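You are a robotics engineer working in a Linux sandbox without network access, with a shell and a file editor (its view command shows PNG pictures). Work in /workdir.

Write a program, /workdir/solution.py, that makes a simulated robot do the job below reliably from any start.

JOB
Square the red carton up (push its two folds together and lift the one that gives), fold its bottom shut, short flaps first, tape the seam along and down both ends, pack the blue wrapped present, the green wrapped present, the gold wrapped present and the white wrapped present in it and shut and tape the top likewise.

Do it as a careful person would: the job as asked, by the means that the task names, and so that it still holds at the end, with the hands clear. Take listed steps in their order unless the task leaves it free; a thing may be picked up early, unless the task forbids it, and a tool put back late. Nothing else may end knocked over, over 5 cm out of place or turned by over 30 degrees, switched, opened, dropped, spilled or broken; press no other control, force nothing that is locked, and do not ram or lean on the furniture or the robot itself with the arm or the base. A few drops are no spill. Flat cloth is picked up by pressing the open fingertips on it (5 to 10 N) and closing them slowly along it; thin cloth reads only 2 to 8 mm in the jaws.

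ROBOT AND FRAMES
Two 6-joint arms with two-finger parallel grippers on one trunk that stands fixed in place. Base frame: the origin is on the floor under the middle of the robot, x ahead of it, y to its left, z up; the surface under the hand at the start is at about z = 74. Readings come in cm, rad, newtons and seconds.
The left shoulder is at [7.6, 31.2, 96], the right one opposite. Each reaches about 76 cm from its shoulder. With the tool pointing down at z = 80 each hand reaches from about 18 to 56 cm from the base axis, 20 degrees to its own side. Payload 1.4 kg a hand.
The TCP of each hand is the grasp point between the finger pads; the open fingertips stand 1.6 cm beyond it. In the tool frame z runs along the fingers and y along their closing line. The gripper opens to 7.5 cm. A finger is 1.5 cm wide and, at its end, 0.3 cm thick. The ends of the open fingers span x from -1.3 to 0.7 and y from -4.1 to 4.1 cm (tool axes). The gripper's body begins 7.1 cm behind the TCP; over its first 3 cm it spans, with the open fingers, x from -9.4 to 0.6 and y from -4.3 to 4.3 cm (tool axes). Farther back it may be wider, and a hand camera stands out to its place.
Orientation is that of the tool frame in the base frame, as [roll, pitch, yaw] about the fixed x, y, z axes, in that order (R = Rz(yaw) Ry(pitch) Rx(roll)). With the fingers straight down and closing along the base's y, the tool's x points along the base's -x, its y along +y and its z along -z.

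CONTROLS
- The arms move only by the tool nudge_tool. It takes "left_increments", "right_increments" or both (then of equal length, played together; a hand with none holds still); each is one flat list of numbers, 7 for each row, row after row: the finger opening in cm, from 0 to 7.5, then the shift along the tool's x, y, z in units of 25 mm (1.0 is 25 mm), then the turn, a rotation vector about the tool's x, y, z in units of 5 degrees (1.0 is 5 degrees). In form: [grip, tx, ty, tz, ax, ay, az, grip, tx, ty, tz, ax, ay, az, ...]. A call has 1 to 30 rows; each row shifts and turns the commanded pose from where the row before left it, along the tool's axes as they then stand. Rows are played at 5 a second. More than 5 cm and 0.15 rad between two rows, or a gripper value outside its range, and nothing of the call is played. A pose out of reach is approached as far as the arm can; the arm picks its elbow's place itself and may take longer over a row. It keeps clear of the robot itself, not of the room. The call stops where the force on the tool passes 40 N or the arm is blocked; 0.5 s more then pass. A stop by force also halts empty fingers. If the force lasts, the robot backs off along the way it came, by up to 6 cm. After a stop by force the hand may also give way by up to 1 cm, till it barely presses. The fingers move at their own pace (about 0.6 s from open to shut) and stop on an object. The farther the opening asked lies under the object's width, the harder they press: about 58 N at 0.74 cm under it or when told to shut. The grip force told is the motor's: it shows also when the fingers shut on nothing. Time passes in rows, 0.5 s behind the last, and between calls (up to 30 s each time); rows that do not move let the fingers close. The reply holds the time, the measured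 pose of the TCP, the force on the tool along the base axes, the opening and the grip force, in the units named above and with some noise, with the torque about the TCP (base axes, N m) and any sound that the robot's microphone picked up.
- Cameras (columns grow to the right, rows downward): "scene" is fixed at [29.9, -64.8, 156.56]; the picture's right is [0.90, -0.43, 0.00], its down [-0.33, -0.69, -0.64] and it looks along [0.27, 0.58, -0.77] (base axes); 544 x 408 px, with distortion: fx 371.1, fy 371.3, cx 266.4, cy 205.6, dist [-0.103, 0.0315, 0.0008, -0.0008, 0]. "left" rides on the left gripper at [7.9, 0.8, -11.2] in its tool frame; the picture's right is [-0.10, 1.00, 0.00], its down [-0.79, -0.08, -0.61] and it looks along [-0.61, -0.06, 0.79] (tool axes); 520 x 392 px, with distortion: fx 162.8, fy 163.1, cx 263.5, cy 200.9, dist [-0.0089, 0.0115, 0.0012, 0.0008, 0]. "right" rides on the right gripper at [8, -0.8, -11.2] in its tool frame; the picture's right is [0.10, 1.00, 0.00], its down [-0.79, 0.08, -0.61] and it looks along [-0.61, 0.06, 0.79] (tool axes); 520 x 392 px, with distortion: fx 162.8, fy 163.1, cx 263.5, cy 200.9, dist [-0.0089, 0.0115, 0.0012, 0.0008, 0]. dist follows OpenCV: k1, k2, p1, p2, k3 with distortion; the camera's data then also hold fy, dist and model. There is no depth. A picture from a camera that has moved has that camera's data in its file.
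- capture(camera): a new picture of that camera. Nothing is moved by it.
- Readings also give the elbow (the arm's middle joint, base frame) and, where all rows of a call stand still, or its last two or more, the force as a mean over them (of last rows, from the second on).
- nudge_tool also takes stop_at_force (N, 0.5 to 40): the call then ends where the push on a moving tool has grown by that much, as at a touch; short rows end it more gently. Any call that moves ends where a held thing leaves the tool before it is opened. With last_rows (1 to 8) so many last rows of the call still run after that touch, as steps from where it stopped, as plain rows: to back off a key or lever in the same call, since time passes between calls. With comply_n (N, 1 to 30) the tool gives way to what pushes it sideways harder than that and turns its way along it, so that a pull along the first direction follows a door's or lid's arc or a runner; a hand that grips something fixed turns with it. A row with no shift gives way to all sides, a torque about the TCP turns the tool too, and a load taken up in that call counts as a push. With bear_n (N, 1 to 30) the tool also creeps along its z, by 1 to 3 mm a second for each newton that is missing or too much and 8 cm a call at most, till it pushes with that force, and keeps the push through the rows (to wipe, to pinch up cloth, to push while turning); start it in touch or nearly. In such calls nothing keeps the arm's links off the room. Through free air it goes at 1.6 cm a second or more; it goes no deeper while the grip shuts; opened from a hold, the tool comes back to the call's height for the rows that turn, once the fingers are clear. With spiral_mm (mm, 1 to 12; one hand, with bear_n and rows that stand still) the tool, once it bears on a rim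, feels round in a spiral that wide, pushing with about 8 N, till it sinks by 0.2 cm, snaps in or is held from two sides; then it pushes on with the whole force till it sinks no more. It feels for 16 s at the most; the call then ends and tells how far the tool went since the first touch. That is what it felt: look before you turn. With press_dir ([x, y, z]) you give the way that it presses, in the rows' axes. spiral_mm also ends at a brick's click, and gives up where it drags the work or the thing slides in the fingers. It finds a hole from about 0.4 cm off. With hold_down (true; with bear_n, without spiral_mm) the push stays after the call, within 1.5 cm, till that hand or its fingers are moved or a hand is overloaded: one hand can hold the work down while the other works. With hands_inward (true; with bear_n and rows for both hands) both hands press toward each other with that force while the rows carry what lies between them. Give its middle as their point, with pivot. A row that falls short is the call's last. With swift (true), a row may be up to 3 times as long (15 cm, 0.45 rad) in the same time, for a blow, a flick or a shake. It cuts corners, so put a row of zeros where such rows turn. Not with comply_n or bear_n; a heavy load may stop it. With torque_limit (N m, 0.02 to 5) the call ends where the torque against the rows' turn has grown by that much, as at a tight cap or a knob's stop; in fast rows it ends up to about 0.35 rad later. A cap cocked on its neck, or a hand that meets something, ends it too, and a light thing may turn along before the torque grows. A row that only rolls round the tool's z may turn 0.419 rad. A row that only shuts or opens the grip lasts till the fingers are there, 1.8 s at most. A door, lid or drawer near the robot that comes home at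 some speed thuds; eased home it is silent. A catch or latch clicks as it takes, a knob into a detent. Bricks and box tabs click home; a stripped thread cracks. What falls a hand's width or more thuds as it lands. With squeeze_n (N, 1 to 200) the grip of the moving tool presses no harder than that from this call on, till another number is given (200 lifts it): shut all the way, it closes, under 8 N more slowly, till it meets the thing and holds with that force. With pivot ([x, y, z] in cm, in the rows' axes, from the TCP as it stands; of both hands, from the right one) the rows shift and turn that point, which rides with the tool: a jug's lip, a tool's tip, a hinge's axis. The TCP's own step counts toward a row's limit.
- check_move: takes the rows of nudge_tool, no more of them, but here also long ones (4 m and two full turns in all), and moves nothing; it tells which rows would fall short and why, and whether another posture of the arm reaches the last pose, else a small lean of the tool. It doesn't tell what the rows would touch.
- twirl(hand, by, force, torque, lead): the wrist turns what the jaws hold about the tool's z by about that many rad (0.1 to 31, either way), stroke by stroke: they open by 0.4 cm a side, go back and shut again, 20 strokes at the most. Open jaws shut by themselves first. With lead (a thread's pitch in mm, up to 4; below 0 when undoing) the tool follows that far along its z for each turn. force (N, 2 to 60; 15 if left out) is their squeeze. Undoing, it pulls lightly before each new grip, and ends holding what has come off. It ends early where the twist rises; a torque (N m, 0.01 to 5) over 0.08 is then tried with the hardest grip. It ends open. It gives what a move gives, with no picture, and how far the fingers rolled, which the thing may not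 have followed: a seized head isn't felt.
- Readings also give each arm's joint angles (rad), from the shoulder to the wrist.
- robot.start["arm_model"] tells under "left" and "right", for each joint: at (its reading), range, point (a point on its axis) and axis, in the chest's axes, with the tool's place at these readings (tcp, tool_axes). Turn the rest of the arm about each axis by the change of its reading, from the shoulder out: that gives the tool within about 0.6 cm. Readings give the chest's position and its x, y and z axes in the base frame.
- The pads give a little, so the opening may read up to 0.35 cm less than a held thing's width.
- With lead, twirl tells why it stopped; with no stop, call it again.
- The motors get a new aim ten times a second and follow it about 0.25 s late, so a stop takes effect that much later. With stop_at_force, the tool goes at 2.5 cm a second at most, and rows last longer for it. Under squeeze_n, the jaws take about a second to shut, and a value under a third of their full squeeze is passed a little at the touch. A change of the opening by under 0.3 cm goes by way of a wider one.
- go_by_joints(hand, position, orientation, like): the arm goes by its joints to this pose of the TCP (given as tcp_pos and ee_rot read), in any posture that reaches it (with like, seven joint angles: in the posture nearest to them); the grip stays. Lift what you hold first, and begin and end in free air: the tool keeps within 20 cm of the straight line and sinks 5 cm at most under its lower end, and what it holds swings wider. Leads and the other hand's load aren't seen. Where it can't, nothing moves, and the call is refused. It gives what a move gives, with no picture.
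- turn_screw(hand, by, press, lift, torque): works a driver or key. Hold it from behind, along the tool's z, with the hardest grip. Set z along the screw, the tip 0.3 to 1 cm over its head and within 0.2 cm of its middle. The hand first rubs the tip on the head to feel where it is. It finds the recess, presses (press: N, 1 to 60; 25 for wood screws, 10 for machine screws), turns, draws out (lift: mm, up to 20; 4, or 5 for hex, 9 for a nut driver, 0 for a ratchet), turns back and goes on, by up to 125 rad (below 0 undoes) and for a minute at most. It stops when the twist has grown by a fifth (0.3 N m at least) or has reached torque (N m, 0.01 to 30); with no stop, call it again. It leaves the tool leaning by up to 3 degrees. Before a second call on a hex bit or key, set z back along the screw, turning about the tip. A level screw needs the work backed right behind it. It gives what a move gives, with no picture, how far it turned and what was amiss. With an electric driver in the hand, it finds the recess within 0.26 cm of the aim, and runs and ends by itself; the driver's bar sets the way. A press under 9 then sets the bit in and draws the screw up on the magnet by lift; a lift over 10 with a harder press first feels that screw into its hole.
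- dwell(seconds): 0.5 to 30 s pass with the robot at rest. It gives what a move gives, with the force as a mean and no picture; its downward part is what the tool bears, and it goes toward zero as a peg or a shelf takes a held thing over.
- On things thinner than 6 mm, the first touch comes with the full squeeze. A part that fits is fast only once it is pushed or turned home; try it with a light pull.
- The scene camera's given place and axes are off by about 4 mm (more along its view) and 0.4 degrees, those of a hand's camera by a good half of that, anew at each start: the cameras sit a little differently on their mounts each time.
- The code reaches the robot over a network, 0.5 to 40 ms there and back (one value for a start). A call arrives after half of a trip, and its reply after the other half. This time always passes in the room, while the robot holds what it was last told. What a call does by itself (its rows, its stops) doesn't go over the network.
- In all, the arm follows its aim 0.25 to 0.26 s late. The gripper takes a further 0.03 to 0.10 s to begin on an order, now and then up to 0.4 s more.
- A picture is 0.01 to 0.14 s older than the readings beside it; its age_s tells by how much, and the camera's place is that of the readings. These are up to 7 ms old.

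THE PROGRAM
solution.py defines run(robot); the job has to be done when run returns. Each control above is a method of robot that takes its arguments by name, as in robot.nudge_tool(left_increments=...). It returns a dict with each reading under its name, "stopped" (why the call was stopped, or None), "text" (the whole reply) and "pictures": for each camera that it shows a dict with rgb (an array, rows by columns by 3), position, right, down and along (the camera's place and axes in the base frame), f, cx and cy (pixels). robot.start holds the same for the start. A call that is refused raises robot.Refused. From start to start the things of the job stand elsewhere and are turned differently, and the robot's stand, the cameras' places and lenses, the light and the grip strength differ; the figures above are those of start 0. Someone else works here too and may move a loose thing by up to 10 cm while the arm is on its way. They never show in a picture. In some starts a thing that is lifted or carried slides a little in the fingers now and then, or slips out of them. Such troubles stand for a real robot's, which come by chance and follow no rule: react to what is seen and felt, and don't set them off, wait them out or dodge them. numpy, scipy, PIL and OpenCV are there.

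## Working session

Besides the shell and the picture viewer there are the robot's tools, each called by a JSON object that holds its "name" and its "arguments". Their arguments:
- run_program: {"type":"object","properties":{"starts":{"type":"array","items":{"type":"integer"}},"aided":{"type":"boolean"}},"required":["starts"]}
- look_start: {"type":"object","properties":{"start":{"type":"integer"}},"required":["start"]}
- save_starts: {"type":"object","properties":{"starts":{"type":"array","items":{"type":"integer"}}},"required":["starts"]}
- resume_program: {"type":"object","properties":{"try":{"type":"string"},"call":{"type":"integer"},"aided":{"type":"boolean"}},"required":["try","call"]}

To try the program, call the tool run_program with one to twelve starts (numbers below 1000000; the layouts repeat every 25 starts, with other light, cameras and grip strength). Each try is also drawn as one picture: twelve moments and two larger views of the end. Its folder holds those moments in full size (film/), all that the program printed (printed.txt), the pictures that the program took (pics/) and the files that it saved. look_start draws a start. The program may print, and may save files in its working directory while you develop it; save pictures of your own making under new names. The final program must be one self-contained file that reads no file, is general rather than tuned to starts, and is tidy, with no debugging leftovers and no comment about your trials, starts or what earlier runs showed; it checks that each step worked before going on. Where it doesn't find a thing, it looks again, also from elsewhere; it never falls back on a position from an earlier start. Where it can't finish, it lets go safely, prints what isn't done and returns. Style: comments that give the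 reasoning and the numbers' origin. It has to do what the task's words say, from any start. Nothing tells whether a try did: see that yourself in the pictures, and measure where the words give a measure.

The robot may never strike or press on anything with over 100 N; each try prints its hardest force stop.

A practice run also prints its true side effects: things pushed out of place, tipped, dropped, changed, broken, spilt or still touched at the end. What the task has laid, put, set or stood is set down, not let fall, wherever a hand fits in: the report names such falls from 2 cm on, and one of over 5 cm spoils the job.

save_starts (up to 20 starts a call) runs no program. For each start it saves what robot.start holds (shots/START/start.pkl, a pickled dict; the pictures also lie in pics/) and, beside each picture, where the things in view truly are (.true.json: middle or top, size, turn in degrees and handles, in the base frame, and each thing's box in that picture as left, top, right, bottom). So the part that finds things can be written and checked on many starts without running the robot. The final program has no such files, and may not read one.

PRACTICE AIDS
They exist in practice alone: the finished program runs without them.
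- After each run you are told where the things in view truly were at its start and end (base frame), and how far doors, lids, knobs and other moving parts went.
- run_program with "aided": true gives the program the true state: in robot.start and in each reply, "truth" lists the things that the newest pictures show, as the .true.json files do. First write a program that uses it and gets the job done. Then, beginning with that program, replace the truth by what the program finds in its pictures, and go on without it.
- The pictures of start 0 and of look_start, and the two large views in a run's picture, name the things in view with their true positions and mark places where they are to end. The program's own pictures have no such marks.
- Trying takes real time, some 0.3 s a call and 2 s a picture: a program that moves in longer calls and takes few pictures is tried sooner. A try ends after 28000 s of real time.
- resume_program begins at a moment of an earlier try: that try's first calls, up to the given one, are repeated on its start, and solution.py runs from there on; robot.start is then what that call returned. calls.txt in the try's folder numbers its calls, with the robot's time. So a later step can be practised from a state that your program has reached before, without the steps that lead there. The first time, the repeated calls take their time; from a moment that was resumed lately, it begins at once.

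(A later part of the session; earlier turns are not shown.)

```bash
cd /workdir && grep -v '   find\|   pick' runs/072_start142/log.txt | cut -c1-170 | head -60
```

```text
== survey 0 t0
5 see 50.9,-24.4,74.6/-87 r2 f0,0,0,0 q0.89 l -0.7,0.2,-1.1,-0.6,4.2,2.7 r 0.0,-0.0,-0.4,0.7,0.7,-0.7 T 50.5,-24.0,74.7/-87 r2  
8 see 50.9,-24.4,74.6/-87 r2 f0,0,0,0 q0.87 r 0.1,-0.1,-0.5,1.2,0.1,-0.8 T 50.5,-24.0,74.7/-87 r-  
11 see 50.8,-24.4,74.6/-87 r2 f0,0,0,0 q0.84 l -0.2,0.8,-1.5,-0.4,4.4,2.5 T 50.5,-24.0,74.7/-87 r2  
== clear 11 t12
19 pulled 59.5,9.6,80.6 T 60.5,9.1,76.0/-99 t0 T 50.5,-24.0,74.7/-87 r2 
27 pulled 55.2,10.1,125.2 T 56.2,9.8,76.0/-57 t0 T 50.5,-24.0,74.7/-87 r2 
36 took blue gap 5.21 46.0,8.4,163.8 T 46.9,8.5,75.9/165 t0 T 50.5,-24.0,74.7/-87 r2 
50 pulled 66.4,-3.9,128.3 T 63.2,-6.3,75.7/40 t0 T 49.5,-24.2,74.7/-77 r2 
61 pulled 65.0,-4.9,114.1 T 62.2,-6.3,75.7/23 t0 T 49.4,-24.2,74.7/-75 r2 
78 pulled 56.0,-9.0,21.5 T 56.1,-8.7,75.7/20 t0 T 46.9,-26.4,74.7/-59 r2 
86 pulled 49.7,-10.9,14.6 T 49.7,-10.8,75.7/12 t0 T 44.3,-29.2,74.7/-41 r2 
101 RETRY the gold present is not to be found ['clear_table2229', 'lay_open2210', 'pull_in2160', 'spy1059'] T 44.3,-29.2,74.7/-41 r2 
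109 see 44.8,-29.4,74.6/-41 r2 f0,0,0,0 q0.85 l -0.4,0.5,-1.2,-0.7,4.6,2.2 r 0.1,-0.1,-0.4,0.9,0.6,-1.1 T 44.3,-29.2,74.7/-41 r2  
116 took gold gap 4.98 49.5,-10.7,11.2 T 49.7,-10.8,75.7/12 t0 T 44.3,-29.2,74.7/-41 r2 
== square 122 t196
132 see 45.2,-22.0,74.6/-90 r2 f0,0,0,0 q0.84 l 0.0,1.4,-1.8,0.2,4.9,1.3 r -0.1,-0.1,-0.5,1.1,0.5,-0.8 T 45.0,-21.7,74.7/-90 r2  
137 see 45.0,-21.8,74.6/-90 r2 f0,0,0,0 q0.85 l -0.2,1.3,-1.0,-0.9,5.5,1.5 r -0.0,-0.1,-0.4,1.1,0.7,-1.0 T 45.0,-21.7,74.7/-90 r2  
142 see 44.9,-21.8,74.6/-90 r2 f0,0,0,0 q0.85 l -0.2,1.3,-1.0,-0.9,5.7,1.5 r -0.0,-0.1,-0.4,1.1,0.9,-0.9 T 45.0,-21.7,74.7/-90 r2  
148 lift 20 11 -0.0,-9.8,-2.1 0.6,9.8,-0.6 1.1 T 44.8,-20.6,77.7/-92 r24 
149 lift 30 10 -0.4,-8.2,-1.9 1.0,8.3,-1.7 2.1 T 44.8,-19.6,79.2/-92 r37 
150 lift 42 7 -0.5,-5.3,-1.9 1.2,4.3,-0.4 3.3 T 44.7,-18.6,80.4/-93 r49 
151 lift 56 4 -0.3,-2.7,-2.2 0.7,2.3,-0.1 4.5 T 44.9,-17.4,81.5/-92 r58 
152 lift 70 3 -0.4,-1.4,-2.2 0.7,2.3,-0.7 6.4 T 44.9,-15.8,82.4/-93 r71 
159 see 44.9,-8.2,79.4/-91 r-40 f0,0,0,0 q0.60 l -0.3,1.2,-1.1,-1.1,6.1,2.3 T 45.2,-7.7,80.0/- r135  12s
163 see 44.9,-16.9,82.3/-91 r94 f0,0,0,0 q0.67 l -0.3,0.9,-0.5,-2.2,6.2,2.2 T 45.0,-16.9,82.4/- r93  3s
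167 see 45.2,-17.0,77.8/-93 r25 f0,0,0,0 q0.78 l -0.3,0.9,-0.7,-1.7,6.2,2.2 T 45.2,-16.8,78.1/-94 r28  
175 see 45.6,-16.1,79.3/-93 r39 f0,0,0,0 q0.79 l -0.1,0.7,-1.0,-0.6,5.0,2.2 r 0.2,-0.4,-0.3,1.1,0.6,-0.8 T 45.4,-15.9,79.3/-93 r38  
175 RETRY the carton did not stay square ['square1355'] T 45.4,-15.9,79.3/-93 r38 
183 see 45.7,-16.1,79.3/-93 r39 f0,0,0,0 q0.80 l -0.1,0.7,-0.9,-0.7,5.0,1.9 r 0.2,-0.4,-0.4,1.1,0.5,-0.7 T 45.4,-15.9,79.3/-93 r38  
186 see 45.4,-16.2,79.3/-93 r38 f0,0,0,0 q0.74 r 0.1,-0.3,-0.4,1.2,0.9,-1.0 T 45.4,-15.9,79.3/-93 r-  
   !! 189 ['heard: thud, thud, thud, thud']
191 see 47.6,3.2,79.0/-97 r36 f0,0,0,0 q0.67 l -0.1,0.6,-0.9,-0.8,5.0,1.9 T 47.4,3.5,78.9/-98 r34  9s
   !! 192 ['heard: thud']
194 see 50.3,19.6,78.2/-101 r29 f0,0,0,0 q0.76 l -0.2,0.6,-0.9,-0.7,5.1,1.9 T 50.3,19.8,78.2/-102 r28  5s
194 RETRY the right hand cannot reach [50. 19. 90.] ['square1350', 'bend1322', 'move336', 'play299', 'row260'] T 50.3,19.8,78.2/-102 r28 
202 see 50.4,20.2,79.2/-101 r37 f0,0,0,0 q0.80 l -0.2,0.6,-1.0,-0.6,5.1,1.9 r 0.2,-0.3,-0.5,1.5,0.6,-0.7 T 50.4,20.4,79.2/-102 r37  
205 see 50.2,20.3,79.2/-102 r38 f0,0,0,0 q0.74 r 0.0,-0.5,-0.6,0.3,1.6,-0.8 T 50.4,20.4,79.2/-102 r37  
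207 RETRY the right hand cannot reach [50. 19. 90.] ['square1350', 'bend1322', 'move336', 'play299', 'row260'] T 50.4,20.4,79.2/-102 r37 
215 see 50.4,20.2,79.2/-101 r37 f0,0,0,0 q0.80 l -0.2,0.6,-1.0,-0.7,5.1,1.9 r 0.1,-0.2,-0.5,1.9,0.2,-0.8 T 50.4,20.4,79.2/-102 r37  
218 see 50.3,20.1,79.2/-102 r37 f0,0,0,0 q0.77 r 0.0,-0.4,-0.4,0.7,1.4,-0.8 T 50.4,20.4,79.2/-102 r37  
220 RETRY the right hand cannot reach [50. 19. 90.] ['square1350', 'bend1322', 'move336', 'play299', 'row260'] T 50.4,20.4,79.2/-102 r37 
   !! 222 ['stopped in row 4 (right hand): the force on the tool passed its limit at 56 N (the readings are from after the']
229 see 50.3,20.2,79.2/-101 r37 f0,0,0,0 q0.79 l -0.2,0.6,-1.0,-0.5,5.1,1.9 r 0.2,-0.3,-0.3,1.1,0.9,-0.7 T 50.4,20.4,79.2/-102 r37  
232 see 50.2,20.2,79.2/-101 r37 f0,0,0,0 q0.77 r 0.2,-0.6,-0.6,-0.0,1.6,-0.7 T 50.4,20.4,79.2/-102 r37  
234 RETRY the right hand cannot reach [50. 19. 90.] ['square1350', 'bend1322', 'move336', 'play299', 'row260'] T 50.2,20.0,78.5/-102 r31 
242 see 50.4,20.2,79.2/-102 r37 f0,0,0,0 q0.81 l -0.2,0.6,-1.0,-0.6,5.1,1.9 r 0.1,-0.2,-0.3,1.8,0.5,-0.8 T 50.4,20.4,79.2/-102 r37  
245 see 50.2,20.2,79.2/-102 r38 f0,0,0,0 q0.76 r 0.2,-0.5,-0.4,0.4,1.6,-0.7 T 50.4,20.4,79.2/-102 r37  
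247 RETRY the right hand cannot reach [50. 19. 90.] ['square1350', 'bend1322', 'move336', 'play299', 'row260'] T 50.4,20.4,79.2/-102 r37 
256 see 50.4,20.2,79.2/-102 r37 f0,0,0,0 q0.79 l -0.2,0.6,-1.0,-0.7,5.1,1.9 r 0.1,-0.0,-0.4,2.0,0.1,-0.9 T 50.4,20.4,79.2/-102 r37  
259 see 50.3,20.1,79.2/-102 r37 f0,0,0,0 q0.73 r 0.1,-0.3,-0.3,0.9,1.4,-0.6 T 50.4,20.4,79.2/-102 r37  
261 RETRY the right hand cannot reach [50. 19. 90.] ['square1350', 'bend1322', 'move336', 'play299', 'row260'] T 50.4,20.4,79.2/-102 r37 
TROUBLE the right hand cannot reach [50. 19. 90.]
```

```bash
cd /workdir && awk '/== tape2/{f=1} f' runs/072_start144/log.txt | grep -v '^   pick\|find' | awk '/!!/{h=$0; sub(/.*!! [0-9]* /,"",h); next} {print $0, (h?"<"h:""); h=""}' | cut -c1-135 | sed -n '1,42p'; grep -B4 RETRY runs/072_start144/log.txt | grep -v '!!\|^--' | tail -22 | cut -c1-110
```

```text
== tape2 560 t1016 
566 took gun gap 2.18 36.8,-67.1,23.1 T 35.9,-67.0,76.9/23 t0 T 43.7,-15.5,79.2/147 r91 bt53 ft53 lt88 
571 hub 0.94 17482 T h0.1 c0.4 C -0.5,-0.6,-0.0 T 43.7,-15.5,79.2/147 r91 bt53 ft53 lt88 
574 see 44.3,-15.6,79.2/-33 r89 f56,85,53,85 q0.65 l 0.0,0.3,0.4,-2.3,1.2,1.3 T 43.7,-15.5,79.2/147 r91 bb90 bt53 ft53 lt88 rt88  
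575 flatten -7.5,0.1,5.6 0.6,-0.7,-1.4 T 43.7,-15.5,79.2/147 r91 bb90 bt53 ft53 lt88 rt88 
576 flatten -7.5,0.1,4.0 0.7,-1.5,-3.6 T 43.7,-15.5,79.2/147 r91 bb90 bt58 ft57 lt88 rt88 
577 flatten -7.7,-0.1,2.2 0.4,-0.3,-6.9 T 43.7,-15.5,79.2/147 r91 bb90 bt77 ft70 lt89 rt89 
578 flatten -7.7,0.3,0.7 0.4,-1.1,-13.1 T 43.7,-15.5,79.2/147 r91 bb90 bt90 ft87 lt90 rt90 
579 flatten -7.6,0.5,0.6 1.9,-2.5,-17.5 T 43.7,-15.5,79.2/147 r91 bb90 bt90 ft88 lt90 rt90 
581 see 44.3,-15.3,79.2/-33 r89 f90,90,90,90 q0.83 l 0.1,0.2,0.3,-2.2,0.8,1.5 T 43.7,-15.5,79.2/147 r91 bt90 ft88 lt90 rt90  
582 aim 14.8 2.0 g74 at 14.3,0.2,2.5 F 0.9,1.0,-2.1 T h0.2 c0.3 C -0.4,-0.5,-0.0 
583 aim 14.8 -5.0 g74 at 14.4,0.2,-4.1 F 1.3,2.2,-3.9 T h0.1 c0.4 C -0.4,-0.5,-0.0 
584 aim 12.6 -5.0 g74 at 12.9,-0.2,-4.3 F -0.7,2.0,-2.9 T h-0.2 c0.0 C -0.4,-0.5,-0.0 
585 aim 12.9 -5.0 g74 at 12.7,-0.2,-4.3 F -2.3,2.7,-3.9 T h-0.2 c0.0 C -0.4,-0.5,-0.0 <['heard: rip']
586 aim 12.7 -5.0 g74 at 12.4,-0.1,-4.4 F -4.2,2.4,-3.6 T h-0.1 c0.0 C -0.4,-0.5,-0.0 
587 aim 12.4 -3.8 g74 at 12.4,-0.0,-3.6 F -5.1,1.3,-1.9 T h0.1 c0.1 C -0.4,-0.5,-0.0 <['heard: rip']
588 aim 12.4 -2.6 g74 at 12.4,-0.1,-2.5 F -5.2,1.2,-1.8 T h0.0 c0.1 C -0.4,-0.5,-0.0 
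589 aim 12.4 -1.4 g74 at 12.4,-0.0,-1.4 F -5.3,0.8,-1.3 T h0.1 c0.1 C -0.4,-0.5,-0.0 <['heard: rip']
590 aim 12.4 -0.4 g74 at 11.7,0.4,0.3 F -4.2,1.8,-3.6 T h0.2 c0.5 C -0.4,-0.5,-0.0 <['heard: rip']
591 aim 11.7 -0.5 g74 at 11.7,0.4,0.7 F -1.3,2.0,-3.6 T h0.1 c0.4 C -0.4,-0.5,-0.0 
592 aim 11.7 0.0 g74 at 11.5,0.4,1.0 F -1.1,0.7,-2.8 T h-0.0 c0.4 C -0.4,-0.5,-0.0 
593 aim 11.7 0.4 g74 at 10.3,0.3,1.3 F -0.3,0.9,-3.5 T h-0.1 c0.4 C -0.4,-0.5,-0.0 
594 aim 9.5 1.4 g74 at 8.7,-0.8,1.4 F 0.9,0.7,-2.3 T h-0.7 c-0.4 C -0.4,-0.5,-0.0 
595 aim 9.6 1.4 g74 at 8.4,-0.7,1.1 F 0.2,1.7,-7.9 T h-0.3 c-0.2 C -0.4,-0.5,-0.0 <['heard: rip']
596 aim 9.0 1.1 g74 at 8.0,-0.1,1.2 F 0.4,1.9,-8.6 T h0.1 c0.3 C -0.4,-0.5,-0.0 
597 aim 7.5 1.2 g74 at 6.6,0.0,1.2 F 0.2,1.5,-8.0 T h0.3 c0.4 C -0.4,-0.5,-0.0 <['heard: rip']
598 aim 6.0 1.2 g74 at 5.1,0.0,1.1 F 0.2,1.4,-7.9 T h0.2 c0.4 C -0.4,-0.5,-0.0 <['heard: rip']
603 aim 3.5 1.1 g66 at 2.4,0.1,1.1 F 1.2,2.4,-9.4 T h0.2 c0.4 C -0.4,-0.5,-0.0 <['heard: rip']
604 aim 1.0 1.1 g62 at 0.1,0.1,1.1 F 1.3,2.4,-9.2 T h0.2 c0.5 C -0.4,-0.5,-0.0 <['heard: rip']
605 aim -1.5 1.1 g57 at -2.5,0.1,1.2 F 2.5,3.7,-10.6 T h0.3 c0.4 C -0.4,-0.5,-0.0 <['heard: rip']
606 aim -4.0 1.2 g53 at -4.8,0.0,1.2 F 2.5,3.3,-9.7 T h0.2 c0.4 C -0.4,-0.5,-0.0 <['heard: rip']
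607 aim -6.5 1.2 g48 at -7.2,0.1,1.2 F 3.4,4.1,-10.2 T h0.2 c0.4 C -0.4,-0.5,-0.0 <['heard: rip']
608 aim -8.5 1.2 g45 at -9.1,-0.0,1.2 F 2.2,2.7,-8.1 T h0.0 c0.3 C -0.4,-0.5,-0.0 <['heard: rip']
609 aim -10.3 1.2 g42 at -12.5,-1.5,-1.9 F 4.8,4.7,-7.2 T h-0.4 c-0.4 C -0.4,-0.5,-0.0 <['heard: rip']
609 RETRY the roller does not run along the top ['tape1956', 'run_tape1903'] T 43.7,-15.5,79.2/147 r91 bt90 ft88 lt90 rt90 
623 see 44.4,-15.2,79.2/-33 r89 f90,90,90,90 q0.71 l 0.0,0.1,0.2,-2.3,-0.2,2.0 r 0.3,-0.4,0.3,-0.6,-2.7,-2.4 T 43.8,-15.6,79.2/147 r91 
629 took gun gap 2.18 36.9,-67.1,22.6 T 35.9,-67.1,76.9/23 t0 T 43.8,-15.6,79.2/147 r- bt90 ft88 lt90 rt90 
634 hub 0.88 17210 T h-0.1 c0.7 C -0.4,-0.6,-0.0 T 43.8,-15.6,79.2/147 r91 bt90 ft88 lt90 rt90 
637 see 44.4,-15.3,79.2/-33 r89 f90,90,90,90 q0.82 l -0.0,0.5,-0.0,-1.5,1.2,1.3 T 43.8,-15.6,79.2/147 r91 bb90 bt90 ft88 lt90 rt90  
638 flatten -7.3,0.2,2.3 -0.0,-1.2,-1.0 T 43.8,-15.6,79.2/147 r91 bb90 bt90 ft88 lt90 rt90 
639 flatten -7.5,0.2,0.7 0.5,-2.0,-3.8 T 43.8,-15.6,79.2/147 r91 bb90 bt90 ft88 lt90 rt90 
640 flatten -7.5,0.2,0.5 0.4,-2.1,-8.3 T 43.8,-15.6,79.2/147 r91 bb90 bt90 ft88 lt90 rt90 
711 aim -6.5 1.2 g48 at -7.4,0.0,1.3 F 4.3,5.0,-11.0 T h-0.4 c-0.4 C -0.4,-0.4,-0.0
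712 aim -8.5 1.3 g45 at -9.5,0.0,1.2 F 4.9,5.4,-10.8 T h-0.4 c-0.4 C -0.4,-0.4,-0.0
713 aim -10.7 1.2 g42 at -13.1,-1.5,-2.1 F 4.2,4.0,-5.7 T h-0.9 c-1.0 C -0.4,-0.4,-0.0
713 RETRY the roller does not run along the top ['tape1956', 'run_tape1903'] T 43.9,-15.4,79.2/146 r91 bt90 ft
760 aim 8.0 1.4 g74 at 7.0,-1.1,1.2 F 1.2,1.3,-2.8 T h-0.9 c-0.9 C -0.3,-0.4,-0.0
761 aim 8.1 1.2 g74 at 6.5,-0.8,1.0 F 0.7,2.9,-9.4 T h-0.5 c-0.5 C -0.3,-0.4,-0.0
762 aim 9.0 1.0 g74 at 6.9,-0.1,1.0 F 1.0,2.6,-9.8 T h0.0 c0.1 C -0.3,-0.4,-0.0
762 RETRY the roller does not run along the top ['tape1956', 'run_tape1903'] T 44.0,-15.6,79.2/146 r91 bt90 ft
811 aim 7.5 1.2 g74 at 6.1,0.4,1.2 F 0.5,1.4,-8.4 T h0.3 c0.9 C -0.4,-0.5,-0.0
812 aim 6.0 1.2 g74 at 4.2,0.4,1.0 F 0.6,-0.1,-7.0 T h0.3 c1.1 C -0.4,-0.5,-0.0
   pick hold_aside left 0.85 [ -5. -70.  46.]
817 aim 3.5 1.0 g66 at 1.3,0.5,1.0 F 1.6,0.9,-8.5 T h0.1 c0.9 C -0.4,-0.5,-0.0
817 RETRY the roller does not run along the top ['tape1956', 'run_tape1903'] T 43.9,-15.6,79.2/147 r91 bt90 ft
878 aim -6.5 1.3 g48 at -7.5,0.0,1.3 F 4.8,5.5,-11.1 T h0.2 c0.3 C -0.3,-0.5,-0.0
879 aim -8.5 1.3 g45 at -9.5,-0.1,1.3 F 5.7,6.6,-11.4 T h0.0 c0.2 C -0.3,-0.5,-0.0
880 aim -10.5 1.3 g42 at -12.7,-1.2,-1.1 F 7.7,8.3,-10.5 T h-0.2 c-0.2 C -0.3,-0.5,-0.0
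880 RETRY the roller does not run along the top ['tape1956', 'run_tape1903'] T 44.0,-15.6,79.2/147 r91 bt90 ft
942 aim -4.0 1.5 g53 at -5.4,-0.1,1.5 F 5.0,5.8,-12.8 T h-0.7 c0.3 C -0.4,-0.4,-0.0
943 aim -6.5 1.5 g48 at -7.9,-0.1,1.5 F 6.2,7.0,-12.9 T h-0.6 c0.3 C -0.4,-0.4,-0.0
944 aim -8.5 1.5 g45 at -10.2,0.2,1.4 F 5.8,5.9,-11.1 T h-0.6 c0.5 C -0.4,-0.4,-0.0
945 aim -9.5 1.4 g43 at -12.7,-1.4,-1.7 F 5.6,5.3,-7.7 T h-1.0 c-0.2 C -0.4,-0.4,-0.0
945 RETRY the roller does not run along the top ['tape1956', 'run_tape1903'] T 44.0,-15.6,79.2/146 r91 bt90 ft
```

```bash
cd /workdir && awk '/== gold/{f=1} f' runs/072_start138/log.txt | cut -c1-150 | head -90
```

```text
== gold 420 t731
   pick hold gold left 0.17 [180.  44.]
   find gold 63.0,6.5,113.8 0.79
   pick hold gold left 0.34 [180.  44.]
427 took gold gap 4.98 63.0,6.5,113.8 T 63.1,6.8,75.7/-67 t0 T 41.8,-12.3,79.2/-164 r90 bb90 fb90 lb90
   pick place gold 1.59 1.10 [48.69 15.   30.  ] 15
   !! 429 ['stopped in row 10 (left hand): the held thing left the tool; the commanded pose is now the measured one']
430 RETRY the gold present has slipped from the hand ['pack2261', 'move_present2221', 'set_down993', 'travel410', 'play310'] T 41.8,-12.3,79.2/-164 r9
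438 see 42.2,-12.6,79.2/16 r92 f0,0,0,0 q0.73 l -0.5,0.0,-0.5,-1.3,2.7,-0.9 r 0.1,0.3,-0.2,-0.5,0.5,2.4 T 41.8,-12.3,79.2/-164 r90 lb90 rb90 
   pick hover left 1.00 [56.]
   find gold 66.6,10.6,150.1 0.40
   find gold 63.0,11.7,53.1 0.55
   find gold 62.1,11.3,144.3 0.69
   find gold 63.0,10.2,142.5 0.48
   find gold 62.3,10.8,52.0 0.55
   find gold 61.5,11.2,141.3 0.67
   pick hook left 1.71 [ 0.  0. 54.]
   find gold 66.0,9.7,55.0 0.43
   find gold 62.8,11.2,50.9 0.58
   find gold 61.7,11.1,140.6 0.70
   find gold 58.6,11.7,50.5 0.50
   find gold 56.0,13.3,51.2 0.59
   find gold 54.7,13.0,142.9 0.79
450 pulled 54.7,13.0,142.9 T 55.0,13.4,77.5/137 t90 T 41.8,-12.3,79.2/-164 r90 lb90
   pick hook left 1.91 [ 1. 30. 66.]
   find gold 58.4,13.4,51.6 0.39
   find gold 55.9,14.1,49.5 0.56
   find gold 54.8,13.5,140.5 0.72
   find gold 53.3,11.4,2.1 0.54
   find gold 52.0,11.4,94.7 0.57
   find gold 51.2,11.7,5.3 0.83
458 pulled 51.2,11.7,5.3 T 51.4,12.0,77.5/-163 t90 T 41.8,-12.3,79.2/-164 r90 lb90
   pick hook left 1.95 [ -1. -30.  66.]
   find gold 49.7,9.1,5.3 0.22
   find gold 51.9,10.3,102.7 0.58
   find gold 51.2,11.6,6.5 0.75
   find gold 51.6,14.5,64.1 0.52
   find gold 49.5,15.7,63.1 0.65
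   find gold 49.2,16.5,152.6 0.82
466 pulled 49.2,16.5,152.6 T 49.3,16.7,77.5/108 t90 T 41.8,-12.3,79.2/-164 r90 bb90 lb90
   pick hook left 1.85 [ 1. 30. 66.]
   find gold 52.5,16.8,67.2 0.48
   find gold 49.9,17.3,67.2 0.63
   find gold 49.0,16.8,156.1 0.81
   find gold 49.1,15.3,-0.3 0.57
   find gold 47.9,15.2,89.2 0.62
   find gold 47.0,15.3,-2.2 0.84
474 pulled 47.0,15.3,-2.2 T 47.3,15.5,77.5/21 t90 T 41.8,-12.3,79.2/-164 r90 bb90 lb90
   pick hook left 1.91 [ -1. -30.  66.]
   find gold 49.7,13.0,84.8 0.42
   find gold 47.5,14.2,82.5 0.57
   find gold 47.1,15.3,-2.1 0.78
   find gold 48.6,16.8,53.8 0.54
   find gold 46.1,18.5,54.5 0.65
   find gold 45.7,19.2,145.8 0.83
482 pulled 45.7,19.2,145.8 T 45.8,19.3,77.5/66 t90 T 41.8,-12.3,79.2/-164 r90 lb90
   pick hook left 1.92 [ 1. 30. 66.]
   find gold 49.0,19.5,57.6 0.41
   find gold 46.5,20.0,56.1 0.57
   find gold 45.6,19.4,145.8 0.74
   find gold 43.8,17.0,-0.9 0.56
   find gold 42.5,16.8,88.8 0.66
   find gold 41.7,17.0,0.8 0.86
490 pulled 41.7,17.0,0.8 T 42.1,17.2,77.5/-63 t90 T 41.8,-12.3,79.2/-164 r90 bb90 lb90
   pick hold gold left -4.00 [ 0. 56.]
491 RETRY the gold present cannot be reached ['pack2261', 'move_present2216', 'take_present2040', 'hold2036'] T 41.8,-12.3,79.2/-164 r90 bb90 lb90
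499 see 42.1,-12.7,79.2/16 r91 f0,0,0,0 q0.70 l -0.6,-0.0,-0.5,-1.3,2.7,-1.0 r 0.1,0.3,-0.2,-0.5,0.7,2.3 T 41.8,-12.3,79.2/-164 r90 lb90 rb90 2s
   pick hook left 1.93 [ -1. -30.  66.]
   find gold 44.3,15.0,83.8 0.43
   find gold 42.3,16.1,86.5 0.58
   find gold 41.8,17.2,-2.6 0.77
   find gold 41.2,19.3,78.5 0.47
   find gold 39.0,20.6,80.0 0.58
   find gold 38.7,21.4,-9.1 0.78
507 pulled 38.7,21.4,-9.1 T 38.9,21.4,77.5/179 t90 T 41.8,-12.3,79.2/-164 r90 lb90
   pick hook right 1.76 [-1.  0. 46.]
   find gold 42.2,27.6,81.5 0.20
   find gold 39.9,25.5,58.8 0.20
   find gold 38.9,22.4,165.8 0.42
   find gold 38.1,20.3,84.8 0.33
   find gold 36.4,18.5,67.7 0.37
   find gold 35.3,16.3,164.5 0.51
515 pulled 35.3,16.3,164.5 T 35.4,15.6,77.5/78 t90 T 41.8,-12.3,79.2/-164 r- 
   pick hook right 1.90 [ 1.  0. 62.]
   find gold 37.5,18.8,77.1 0.33
   find gold 36.0,17.4,75.1 0.61
   find gold 35.5,15.9,169.9 0.65
   find gold 33.3,12.1,80.8 0.39
   find gold 31.8,11.1,75.3 0.71
   find gold 31.3,9.8,-6.2 0.66
```

```bash
cd /workdir && sed -n '1,214p' src/h_pack.py
```

```text
# ---------------------------------------------------------------- the presents
SQUEEZE = 20                              # N: holds a present, and does not crush it
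ENOUGH = .15                              # the least rating at which a present is taken
MOVING_DIPS, PACKING_DIPS = range(40, 89, 4), range(48, 57, 4)
# A finger is 2.5 cm thick above the present. Leaning the hand takes that away from the wall, and leaves room for a second present.
LEAN = 15
SIDES = dict(blue=-1, green=1, gold=1, white=-1)      # left (1) or right, in the half that is then the far one
ZONE = np.hypot(LONG, SHORT) + 3          # the carton is swivelled within this radius


def hand_front(dip):
    """How far the hand's shadow reaches ahead of the TCP. With the camera it is 21 cm long, the carton 22."""
    return np.maximum(9.4 * sin(dip) - 4.5 * cos(dip), 3.5)


def on_present(job, name, pose, turn, dip, above=0):
    """A hand across a present's width, 1 cm under its top. turn is 0 or 180, for the end from which it comes."""
    size, heading = job.sizes[name], pose[2] + turn
    R = aim(heading, dip)
    # The present ends just within the hand's shadow.
    return job.spot(pose, size[2] - 1 + above) + az(heading) * col(size[0] / 2 + .6 - hand_front(dip)) + R @ TIP, R


def holds(job, arm, name, pose, options):
    """Rates ways (turn, dip) of taking a present at a pose. One that stands on end has to be laid down first."""
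    score = job.rate(arm, [on_present(job, name, pose, *options, above) for above in (0, 3, 7)], 6.4, (name, 'arm'), .6)
    return score - 5 * (job.sizes[name][2] > 6)


def best_hold(job, arm, name, dips):
    options = grid((0, 180), dips)
    score = holds(job, arm, name, job.places[name], options.T) - abs(options[:, 1] - 56) / 100
    return score.max(), options[score.argmax()]


def movable(job, name):
    """How well the better hand could take a present, up to what is enough."""
    return min(max(best_hold(job, arm, name, MOVING_DIPS)[0] for arm in (job.left, job.right)), ENOUGH)


def packable(job, name):
    return min(best_hold(job, job.right, name, PACKING_DIPS)[0], ENOUGH)


def neighbours(job, name):
    return [other for other in PRESENTS if other != name and other in job.places]


def earlier(job, name):
    return [other for other in itertools.takewhile(name.__ne__, PRESENTS) if other in job.places]


def take_present(job, arm, name, dips):
    """Lifts a present, and returns the hand's dip."""
    def hold(dips):
        score, way = best_hold(job, arm, name, dips)
        log('   pick hold', name, arm.name, '%.2f' % score, way)
        if score < -.4:
            raise Trouble('the %s present cannot be reached' % name)
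        return way

    for _ in job.until_still(name):
        way = hold(dips)
        job.travel(arm, *on_present(job, name, job.places[name], *way, 7), OPEN)
        job.spy(name, arm)
    pose, size, way = job.places[name], job.sizes[name], hold(way[1:])
    job.travel(arm, *on_present(job, name, pose, *way, 6), OPEN)
    x = on_present(job, name, pose, *way)[0]
    arm.move(x + 3.5 * Z, step=1)
    # The jaws have 1 cm to spare on each side, so the way down makes up for the arm's lag.
    arm.move(x - .7 * (arm.point() - arm.aimed()) * [1, 1, 0], step=1)
    job.grasp(arm, name, size[1], squeeze_n=SQUEEZE)
    balls = job.spot(pose, 2) + grid(np.linspace(-1, 1, 4) * (size[0] / 2 - 1.5), (-1, 1), [0]) @ rot(Z, pose[2]).T
    arm.carry(np.c_[(balls - x) @ arm.R + TIP, [2] * 8])
    if not arm.shift(5 * Z, step=1.5):
        raise Trouble('the %s present was not lifted' % name)
    return way[1]


def packing_pose(job, aside=0):
    """The carton lies along the right arm for packing: at the place of work, or this much further round to the right."""
    base = np.array([BASE_X, -BASE_Y, job.table])
    x = base + rot(Z, -aside) @ (job.spot(job.work) - base)
    return np.r_[x[:2], job.right.bearing(x) - 8]


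def standing_at(job, pose):
    return [Carton([*pose, 90] + [0] * 8, STANDING, job.table).bounds()]


def off_zone(job, name, poses):
    """How far a present at each of these poses keeps from the place where the carton is worked on."""
    local = ((job.spot(job.work) - job.spot(poses.T))[:, None] @ rot(Z, poses[:, 2]))[:, 0, :2]
    return norm(np.maximum(abs(local) - job.sizes[name][:2] / 2, 0)) - ZONE


def in_turn(job, name, rating):
    """A rating as it will be at this present's turn: beside the carton, and with those before it packed."""
    return job.supposing(rating, carton=standing_at(job, packing_pose(job)), **{other: [] for other in earlier(job, name)})


def astray(job, name):
    """Whether a present lies in the carton's way, or would be out of reach behind it."""
    return off_zone(job, name, job.places[name][None])[0] < -1.2 or in_turn(job, name, lambda: max(
        best_hold(job, job.left, name, MOVING_DIPS)[0], packable(job, name))) < ENOUGH


def free_place(job, arm, name, dip):
    """A place out of the carton's way where this hand can set a present down, at best one from where it can be packed."""
    poses = grid(np.arange(job.front + 4, 62, 1.5), np.arange(-6, job.side - 2, 1.5), range(-90, 91, 15))
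    half = job.sizes[name][:2] / 2
    inside = np.minimum(poses[:, 0] - job.front - half @ abs(az(poses[:, 2])).T[:2], job.side - poses[:, 1] - half @ abs(az(poses[:, 2])).T[1::-1])
    room = np.min([footprint_room(job, poses, half, (name,)) - 1.5, off_zone(job, name, poses), inside], 0)
    poses, room = poses[room > -1], room[room > -1]
    if not len(poses):
        raise Trouble('there is no room for the %s present' % name)
    score = np.min([holds(job, arm, name, poses.T, (0, dip)), .4 + room / 3, np.full(len(poses), .6)], 0)

    def rated(hand, most):
        return np.clip(holds(job, hand, name, poses.T, (0, 52)), -.3, most)

    # Second best is a place from where it can be moved again, or packed once its neighbours are.
    alone = {other: [] for other in neighbours(job, name)}
    later = in_turn(job, name, lambda: rated(job.right, .6) + np.maximum(rated(job.left, .3), rated(job.right, .3))
                    + job.supposing(lambda: rated(job.right, .2), **alone))
    score = score + np.where(score > 0, later, -1) - norm(poses[:, :2] - job.places[name][:2]) / 150
    waiting = [other for other in neighbours(job, name) if job.carton.rack < 45 and astray(job, other)]

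    def ease():
        return (sum(3 * max(movable(job, other), -.3) for other in waiting) + sum(in_turn(job, other, lambda: (
            3 * max(movable(job, other), -.3) + max(packable(job, other), -.3) / 2)) for other in earlier(job, name)))

    # The best places are tried in turn for how much they would hinder the hands at presents that are taken before.
    unhindered, tried = job.supposing(ease, **{name: []}), np.zeros(len(poses), bool)
    for _ in range(40):
        best = score.argmax()
        if not tried[best]:
            alike = ~tried & (norm(poses[:, :2] - poses[best, :2]) < 1.6) & (abs(poses[:, 2] - poses[best, 2]) < 20)
            score[alike] -= unhindered - job.supposing(ease, **{name: job.cover(name, poses[best])})
            tried |= alike
    best = np.argmax(score - 9 * ~tried)
    log('   pick place', name, '%.2f' % score[best], '%.2f' % later[best], poses[best], tried.sum())
    return poses[best]


def pull_in(job, name):
    """Hooks a fingertip over a present's far edge and draws it closer. That turns it along the arm, or lays it down."""
    way = 7

    def edge(arm, end, heading):
        """A point on the far side, near one end (1 or -1), or the middle of the far end (0); and the normal there."""
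        pose, size = job.places[name], job.sizes[name]
        ahead = az(arm.bearing(job.spot(pose)) + heading)
        out = az(pose[2] + 90 * abs(end))
        out = out * col(np.sign((out * ahead).sum(-1)))
        point = job.spot(pose, size[2] - 1) + out * col(np.where(end, size[1], size[0]) / 2) + az(pose[2]) * col(end * (size[0] / 2 - 1.7))
        return point, out, ahead

    def hook(arm, end, heading, dip, above=0, pulled=0):
        point, _, ahead = edge(arm, end, heading)
        return point + above * Z + ahead * col(.8 + 1 / np.tan(np.radians(dip)) - pulled), aim(azimuth(ahead), dip)

    def merit(arm):
        pose, (end, heading, dip) = job.places[name], options.T
        _, out, ahead = edge(arm, end, heading)
        drawn = np.c_[(job.spot(pose) - max(way / 2, .7 * job.sizes[name][2]) * ahead)[:, :2], np.full(len(options), pose[2])]
        rating = job.rate(arm, [hook(arm, *options.T, *where) for where in ((4, 0), (0, 0), (0, way))], 0, (name, 'arm'), .6)
        room = np.min([footprint_room(job, drawn, job.sizes[name][:2] / 2, (name,)), job.carton.bounds().distance(job.spot(drawn.T, 2)) - 5,
                       3 * (drawn[:, 0] - job.front - 3), 3 * (job.side - drawn[:, 1] - 3)], 0)
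        # An edge that faces the pull is best, and the end that is nearer already comes round soonest.
        nearer = -end * (az(pose[2]) @ az(arm.bearing(job.spot(pose))))
        return np.minimum(rating, .5) + np.minimum(room, 0) / 8 + .7 * (out * ahead).sum(-1) + .4 * nearer + dip / 100 - abs(heading) / 200

    options = grid((-1, 0, 1), range(-30, 31, 10), range(34, 67, 4))
    for _ in job.until_still(name):
        arm = max(job.left, job.right, key=lambda arm: merit(arm).max())
        option = options[merit(arm).argmax()]
        log('   pick hook', arm.name, '%.2f' % merit(arm).max(), option)
        if merit(arm).max() < 0:
            raise Trouble('the %s present cannot be reached' % name)
        job.park(job.other(arm))
        job.travel(arm, *hook(arm, *option, 6, 2), 0)
        job.spy(name, arm)
    job.travel(arm, *hook(arm, *option, 4))
    arm.move(*hook(arm, *option), step=1)
    job.tumbled.add(name)
    arm.move(*hook(arm, *option, 0, way), force=-Z, step=.8)
    arm.shift(6 * Z, step=1.5)
    job.spy(name, arm)
    note(job, 'pulled', f1(job.places[name]), present_truth(job, name))


def slide_carton_aside(job, name):
    """Slides the open carton away from a present that lies against it. Tells whether that would help."""
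    def free(carton):
        return job.supposing(lambda: movable(job, name), carton=carton, **{other: [] for other in neighbours(job, name)}) >= ENOUGH

    poses = np.array([packing_pose(job, aside) for aside in (0, 5, 10, 15)])
    for pose, room in zip(poses, footprint_room(job, poses, np.array([LONG, SHORT]), (name,))):
        if room > 1 and not free(job.things['carton']) and free(standing_at(job, pose)):
            swivel(job, pose)
            return True
    return False


def better_hand(job, name):
    """The hand to move a present with, and its dip."""
    arm = max(job.left, job.right, key=lambda arm: best_hold(job, arm, name, MOVING_DIPS)[0] + .25 * arm.side)
    return arm, best_hold(job, arm, name, MOVING_DIPS)[1][1]


def obstacle(job, name, rating=movable):
```

```bash
cd /workdir; wc -l src/*.py; ls tools; cat tools/mk.sh; cat src/exp.py; cat src/dev.py
```

```text
    98 src/a_geom.py
   335 src/b_arm.py
   346 src/c_see.py
   343 src/d_job.py
    90 src/dev.py
   323 src/e_square.py
     6 src/exp.py
   209 src/f_shut.py
   321 src/g_tape.py
   347 src/h_pack.py
   134 src/i_run.py
  2552 total
calfit.py
calib.py
calls.py
cam.py
caps.py
dry.py
dry_patch.py
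ed.py
fitview.py
gunmap.py
gunt.py
ins.py
last.sh
lay.py
logs.sh
low.sh
mc.py
mc.sh
mk.sh
mont.py
off.py
rec.py
sheet.py
spots.py
sum.sh
t1.py
t2.py
t3.py
vis.py
cd /workdir; cat src/[a-z]_*.py src/dev.py src/exp.py > solution.py; tools/dry.py "$@"; [ -z "$NOPICK" ] && grep -E 'pick|####|DRY' /tmp/dry/log.txt
RESUME=None; LAST=None
NAMES='survey clear square turn1 swivel shut lock long tape turn2a turn2 turn3 face blue green half1 half2 gold white swivel2 shut2 lock2 long2 tape2 back clearhands'.split()
PLAN=list(zip(NAMES,[lambda b,a=a:attempt(b,*a) for _,A in STEPS for a in A]))
def where(e):
    import traceback
    return [f.name+str(f.lineno) for f in traceback.extract_tb(e.__traceback__)[1:]]


# ---- development only
import pickle, os, copy, glob, time
np.set_printoptions(precision=2, suppress=True, linewidth=170)
LOG=open('log.txt','w') if __name__!='offline' else None
def log(*a): print(*a,file=LOG,flush=True)
def f1(v,d=1): return ','.join('%.*f'%(d,x) for x in v)
QUIET=[True]
def freeze(b):
    return copy.deepcopy(dict(job={k:v for k,v in b.__dict__.items() if k not in('robot','state','left','right')},arms={a.name:{k:v for k,v in a.__dict__.items() if k!='bot'} for a in (b.left,b.right)}))
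def plain(x):
    if isinstance(x,(Box,Carton,Errors)): return {'__c':type(x).__name__,**x.__dict__}
    if isinstance(x,dict): return {k:plain(v) for k,v in x.items()}
    if isinstance(x,list): return [plain(v) for v in x]
    return x
def fancy(x):
    if isinstance(x,dict) and '__c' in x: o=object.__new__(globals()[x['__c']]); o.__dict__.update({k:v for k,v in x.items() if k!='__c'}); return o
    if isinstance(x,dict): return {k:fancy(v) for k,v in x.items()}
    if isinstance(x,list): return [fancy(v) for v in x]
    return x
def thaw(b,d):
    for a in d['arms'].values(): a.setdefault('taken',None); a.setdefault('lost',False)
    d=fancy(d); b.__dict__.update(d['job'])
    for n in PRESENTS: b.sizes.setdefault(n,np.array(PRESENTS[n][0],float))
    for a in (b.left,b.right): a.__dict__.update(d['arms'][a.name])
class Tap:
    def __init__(s,r): s.r=r; s.start=r.start; s.Refused=r.Refused; s.n=0; s.rec=[]; s.bot=None; s.last=r.start; s.marks={}; s.T={}
    def __getattr__(s,k):
        def call(**kw):
            before=plain(freeze(s.bot)) if k=='capture' else None
            r=getattr(s.r,k)(**kw); s.n+=1; s.last={**s.last,**r}; b=s.bot
            s.rec.append({**{k:v for k,v in s.last.items() if k!='pictures'},'what':k,'kw':kw if k=='capture' else None,'n':s.n,'job':before})
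            extra=[l[:110] for l in r['text'].split('\n') if l and not l.startswith(('time_s','left_','right_','chest','taken','stops so')) and 'allow a turn' not in l]
            if extra: log('   !!',s.n,extra)
            if k=='nudge_tool' and not QUIET[0]:
                b.state=r
                log(s.n,' | '.join('%s %s e %s F %s g%.1f'%(a.name[0],f1(a.point()),f1(a.point()-a.aimed()),f1(a.pushing(),0),a.gap()) for a in (b.left,b.right) if a.name+'_increments' in kw),state(b))
            return r
        return call
    def dump(s): pickle.dump(s.rec,open('rec.pkl','wb')); pickle.dump(s.marks,open('marks.pkl','wb'))
def parts(b): return {t['name'][4:].replace('carton ',''):t for t in b.robot.last.get('truth',[]) if 'red carton' in t['name']}
def true_centre(b):
    T=parts(b)
    for p,q in (('carton','back wall'),('left wall','right wall'),('left wall','back wall')):
        if p in T and q in T and (q!='back wall' or p=='carton'): return (np.array(T[p]['centre'])+T[q]['centre'])/2
def state(b):
    T=parts(b); c=T.get('carton'); C=true_centre(b)
    if not T: return ''
    return 'T %s/%s r%s %s'%(f1(C) if C is not None else '-','%.0f'%c['yaw'] if c else '-','%.0f'%T['left wall']['now'] if 'left wall' in T else '-',' '.join('%s%.0f'%(''.join(w[0] for w in k.split()[:2]),t['now']) for k,t in sorted(T.items()) if 'flap' in k and abs(t['now'])>2.5))
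def note(b,*a): log(b.robot.n,*a,state(b))
def truth(b,name): return [t for t in b.robot.last.get('truth',[]) if t['name']==name]
def shot(b,c): return b.robot.capture(camera=c)['pictures'][c]
def _wrap():
    m,ch,nt=Job.match,Bot.choose,Job.note
    def match(s,views,guesses,doubt):
        t=time.process_time(); r=m(s,views,guesses,doubt); c=r[1]
        log(s.robot.n,'see %s/%.0f r%.0f f%s q%.2f'%(f1(c.centre),c.yaw,c.rack,f1(c.upper,0),r[0]),*['%s %s'%(v.arm.name[0],f1(e)) for v,e in zip(views,r[2][0].reshape(-1,6)) if v.arm],state(s),'%.0fs'%(time.process_time()-t) if time.process_time()-t>2 else ''); return r
    def choose(s,arm,options,poses,gap,ignore=(),cost=0,room=2.):
        sc=s.rate(arm,poses(*options.T),gap,ignore,room); k=np.argmax(sc-cost); log('   pick',sys._getframe(1+(os.getcwd()=='/tmp/dry')).f_code.co_name,arm.name,'%.2f'%sc[k],options[k]); return ch(s,arm,options,poses,gap,ignore,cost,room)
    Job.match,Bot.choose=match,choose
import sys
SETUP=''
_wrap()
def run(robot):
    tap=Tap(robot); b=Job(tap); tap.bot=b; first=0
    if os.getcwd()=='/tmp/dry': robot.setup(b)
    elif RESUME:
        first=RESUME[1]
        if len(RESUME)>2:
            tap.n=RESUME[2]-1; thaw(b,[x for x in pickle.load(open(glob.glob('/workdir/runs/%s*/rec.pkl'%RESUME[0])[0],'rb')) if x['n']==RESUME[2]][0]['job']); exec(SETUP)
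        else: tap.n,d,_=pickle.load(open(glob.glob('/workdir/runs/%s*/marks.pkl'%RESUME[0])[0],'rb'))[first]; thaw(b,d)
    names=[n for n,_ in PLAN]; first=getattr(robot,'first',first) if os.getcwd()=='/tmp/dry' else first
    try:
        for name,step in PLAN[names.index(first) if first else 0:]:
            tap.marks[name]=(tap.n,plain(freeze(b)),{k:v for k,v in b.state.items() if k!='pictures'}); log('==',name,tap.n,'t%.0f'%b.state['time_s']); step(b)
            if name==LAST: break
        else: name=None
        name=(names+['end'])[names.index(name)+1] if name else 'end'
        tap.marks[name]=(tap.n,plain(freeze(b)),{k:v for k,v in b.state.items() if k!='pictures'}); log('==',name,tap.n,'t%.0f'%b.state['time_s'])
    except (Trouble,robot.Refused) as e:
        log('TROUBLE',e); shot(b,'scene')
        if os.getcwd()=='/tmp/dry': raise
    finally: b.robot.dump()
def gun_truth(b): return ' '.join('T %s/%.0f t%s'%(f1(t['handles'][0]),t['yaw'],t['tilt']) for t in truth(b,'blue tape gun'))
def present_truth(b,n): return ' '.join('T %s/%.0f t%s'%(f1(t['centre']),t['yaw'],t['tilt']) for t in truth(b,'wrapped present') if t['size'][0]==PRESENTS[n][0][0])
def roller_truth(b):
    T=truth(b,'blue tape gun'); C=true_centre(b)
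    if not T or C is None: return ''
    F=rot(Z,b.carton.yaw); return 'T h%.1f c%.1f C %s'%(((T[0]['handles'][0]-C)@F)[1],((T[0]['centre']-C)@F)[1],f1((C-b.carton.centre)@F))
```

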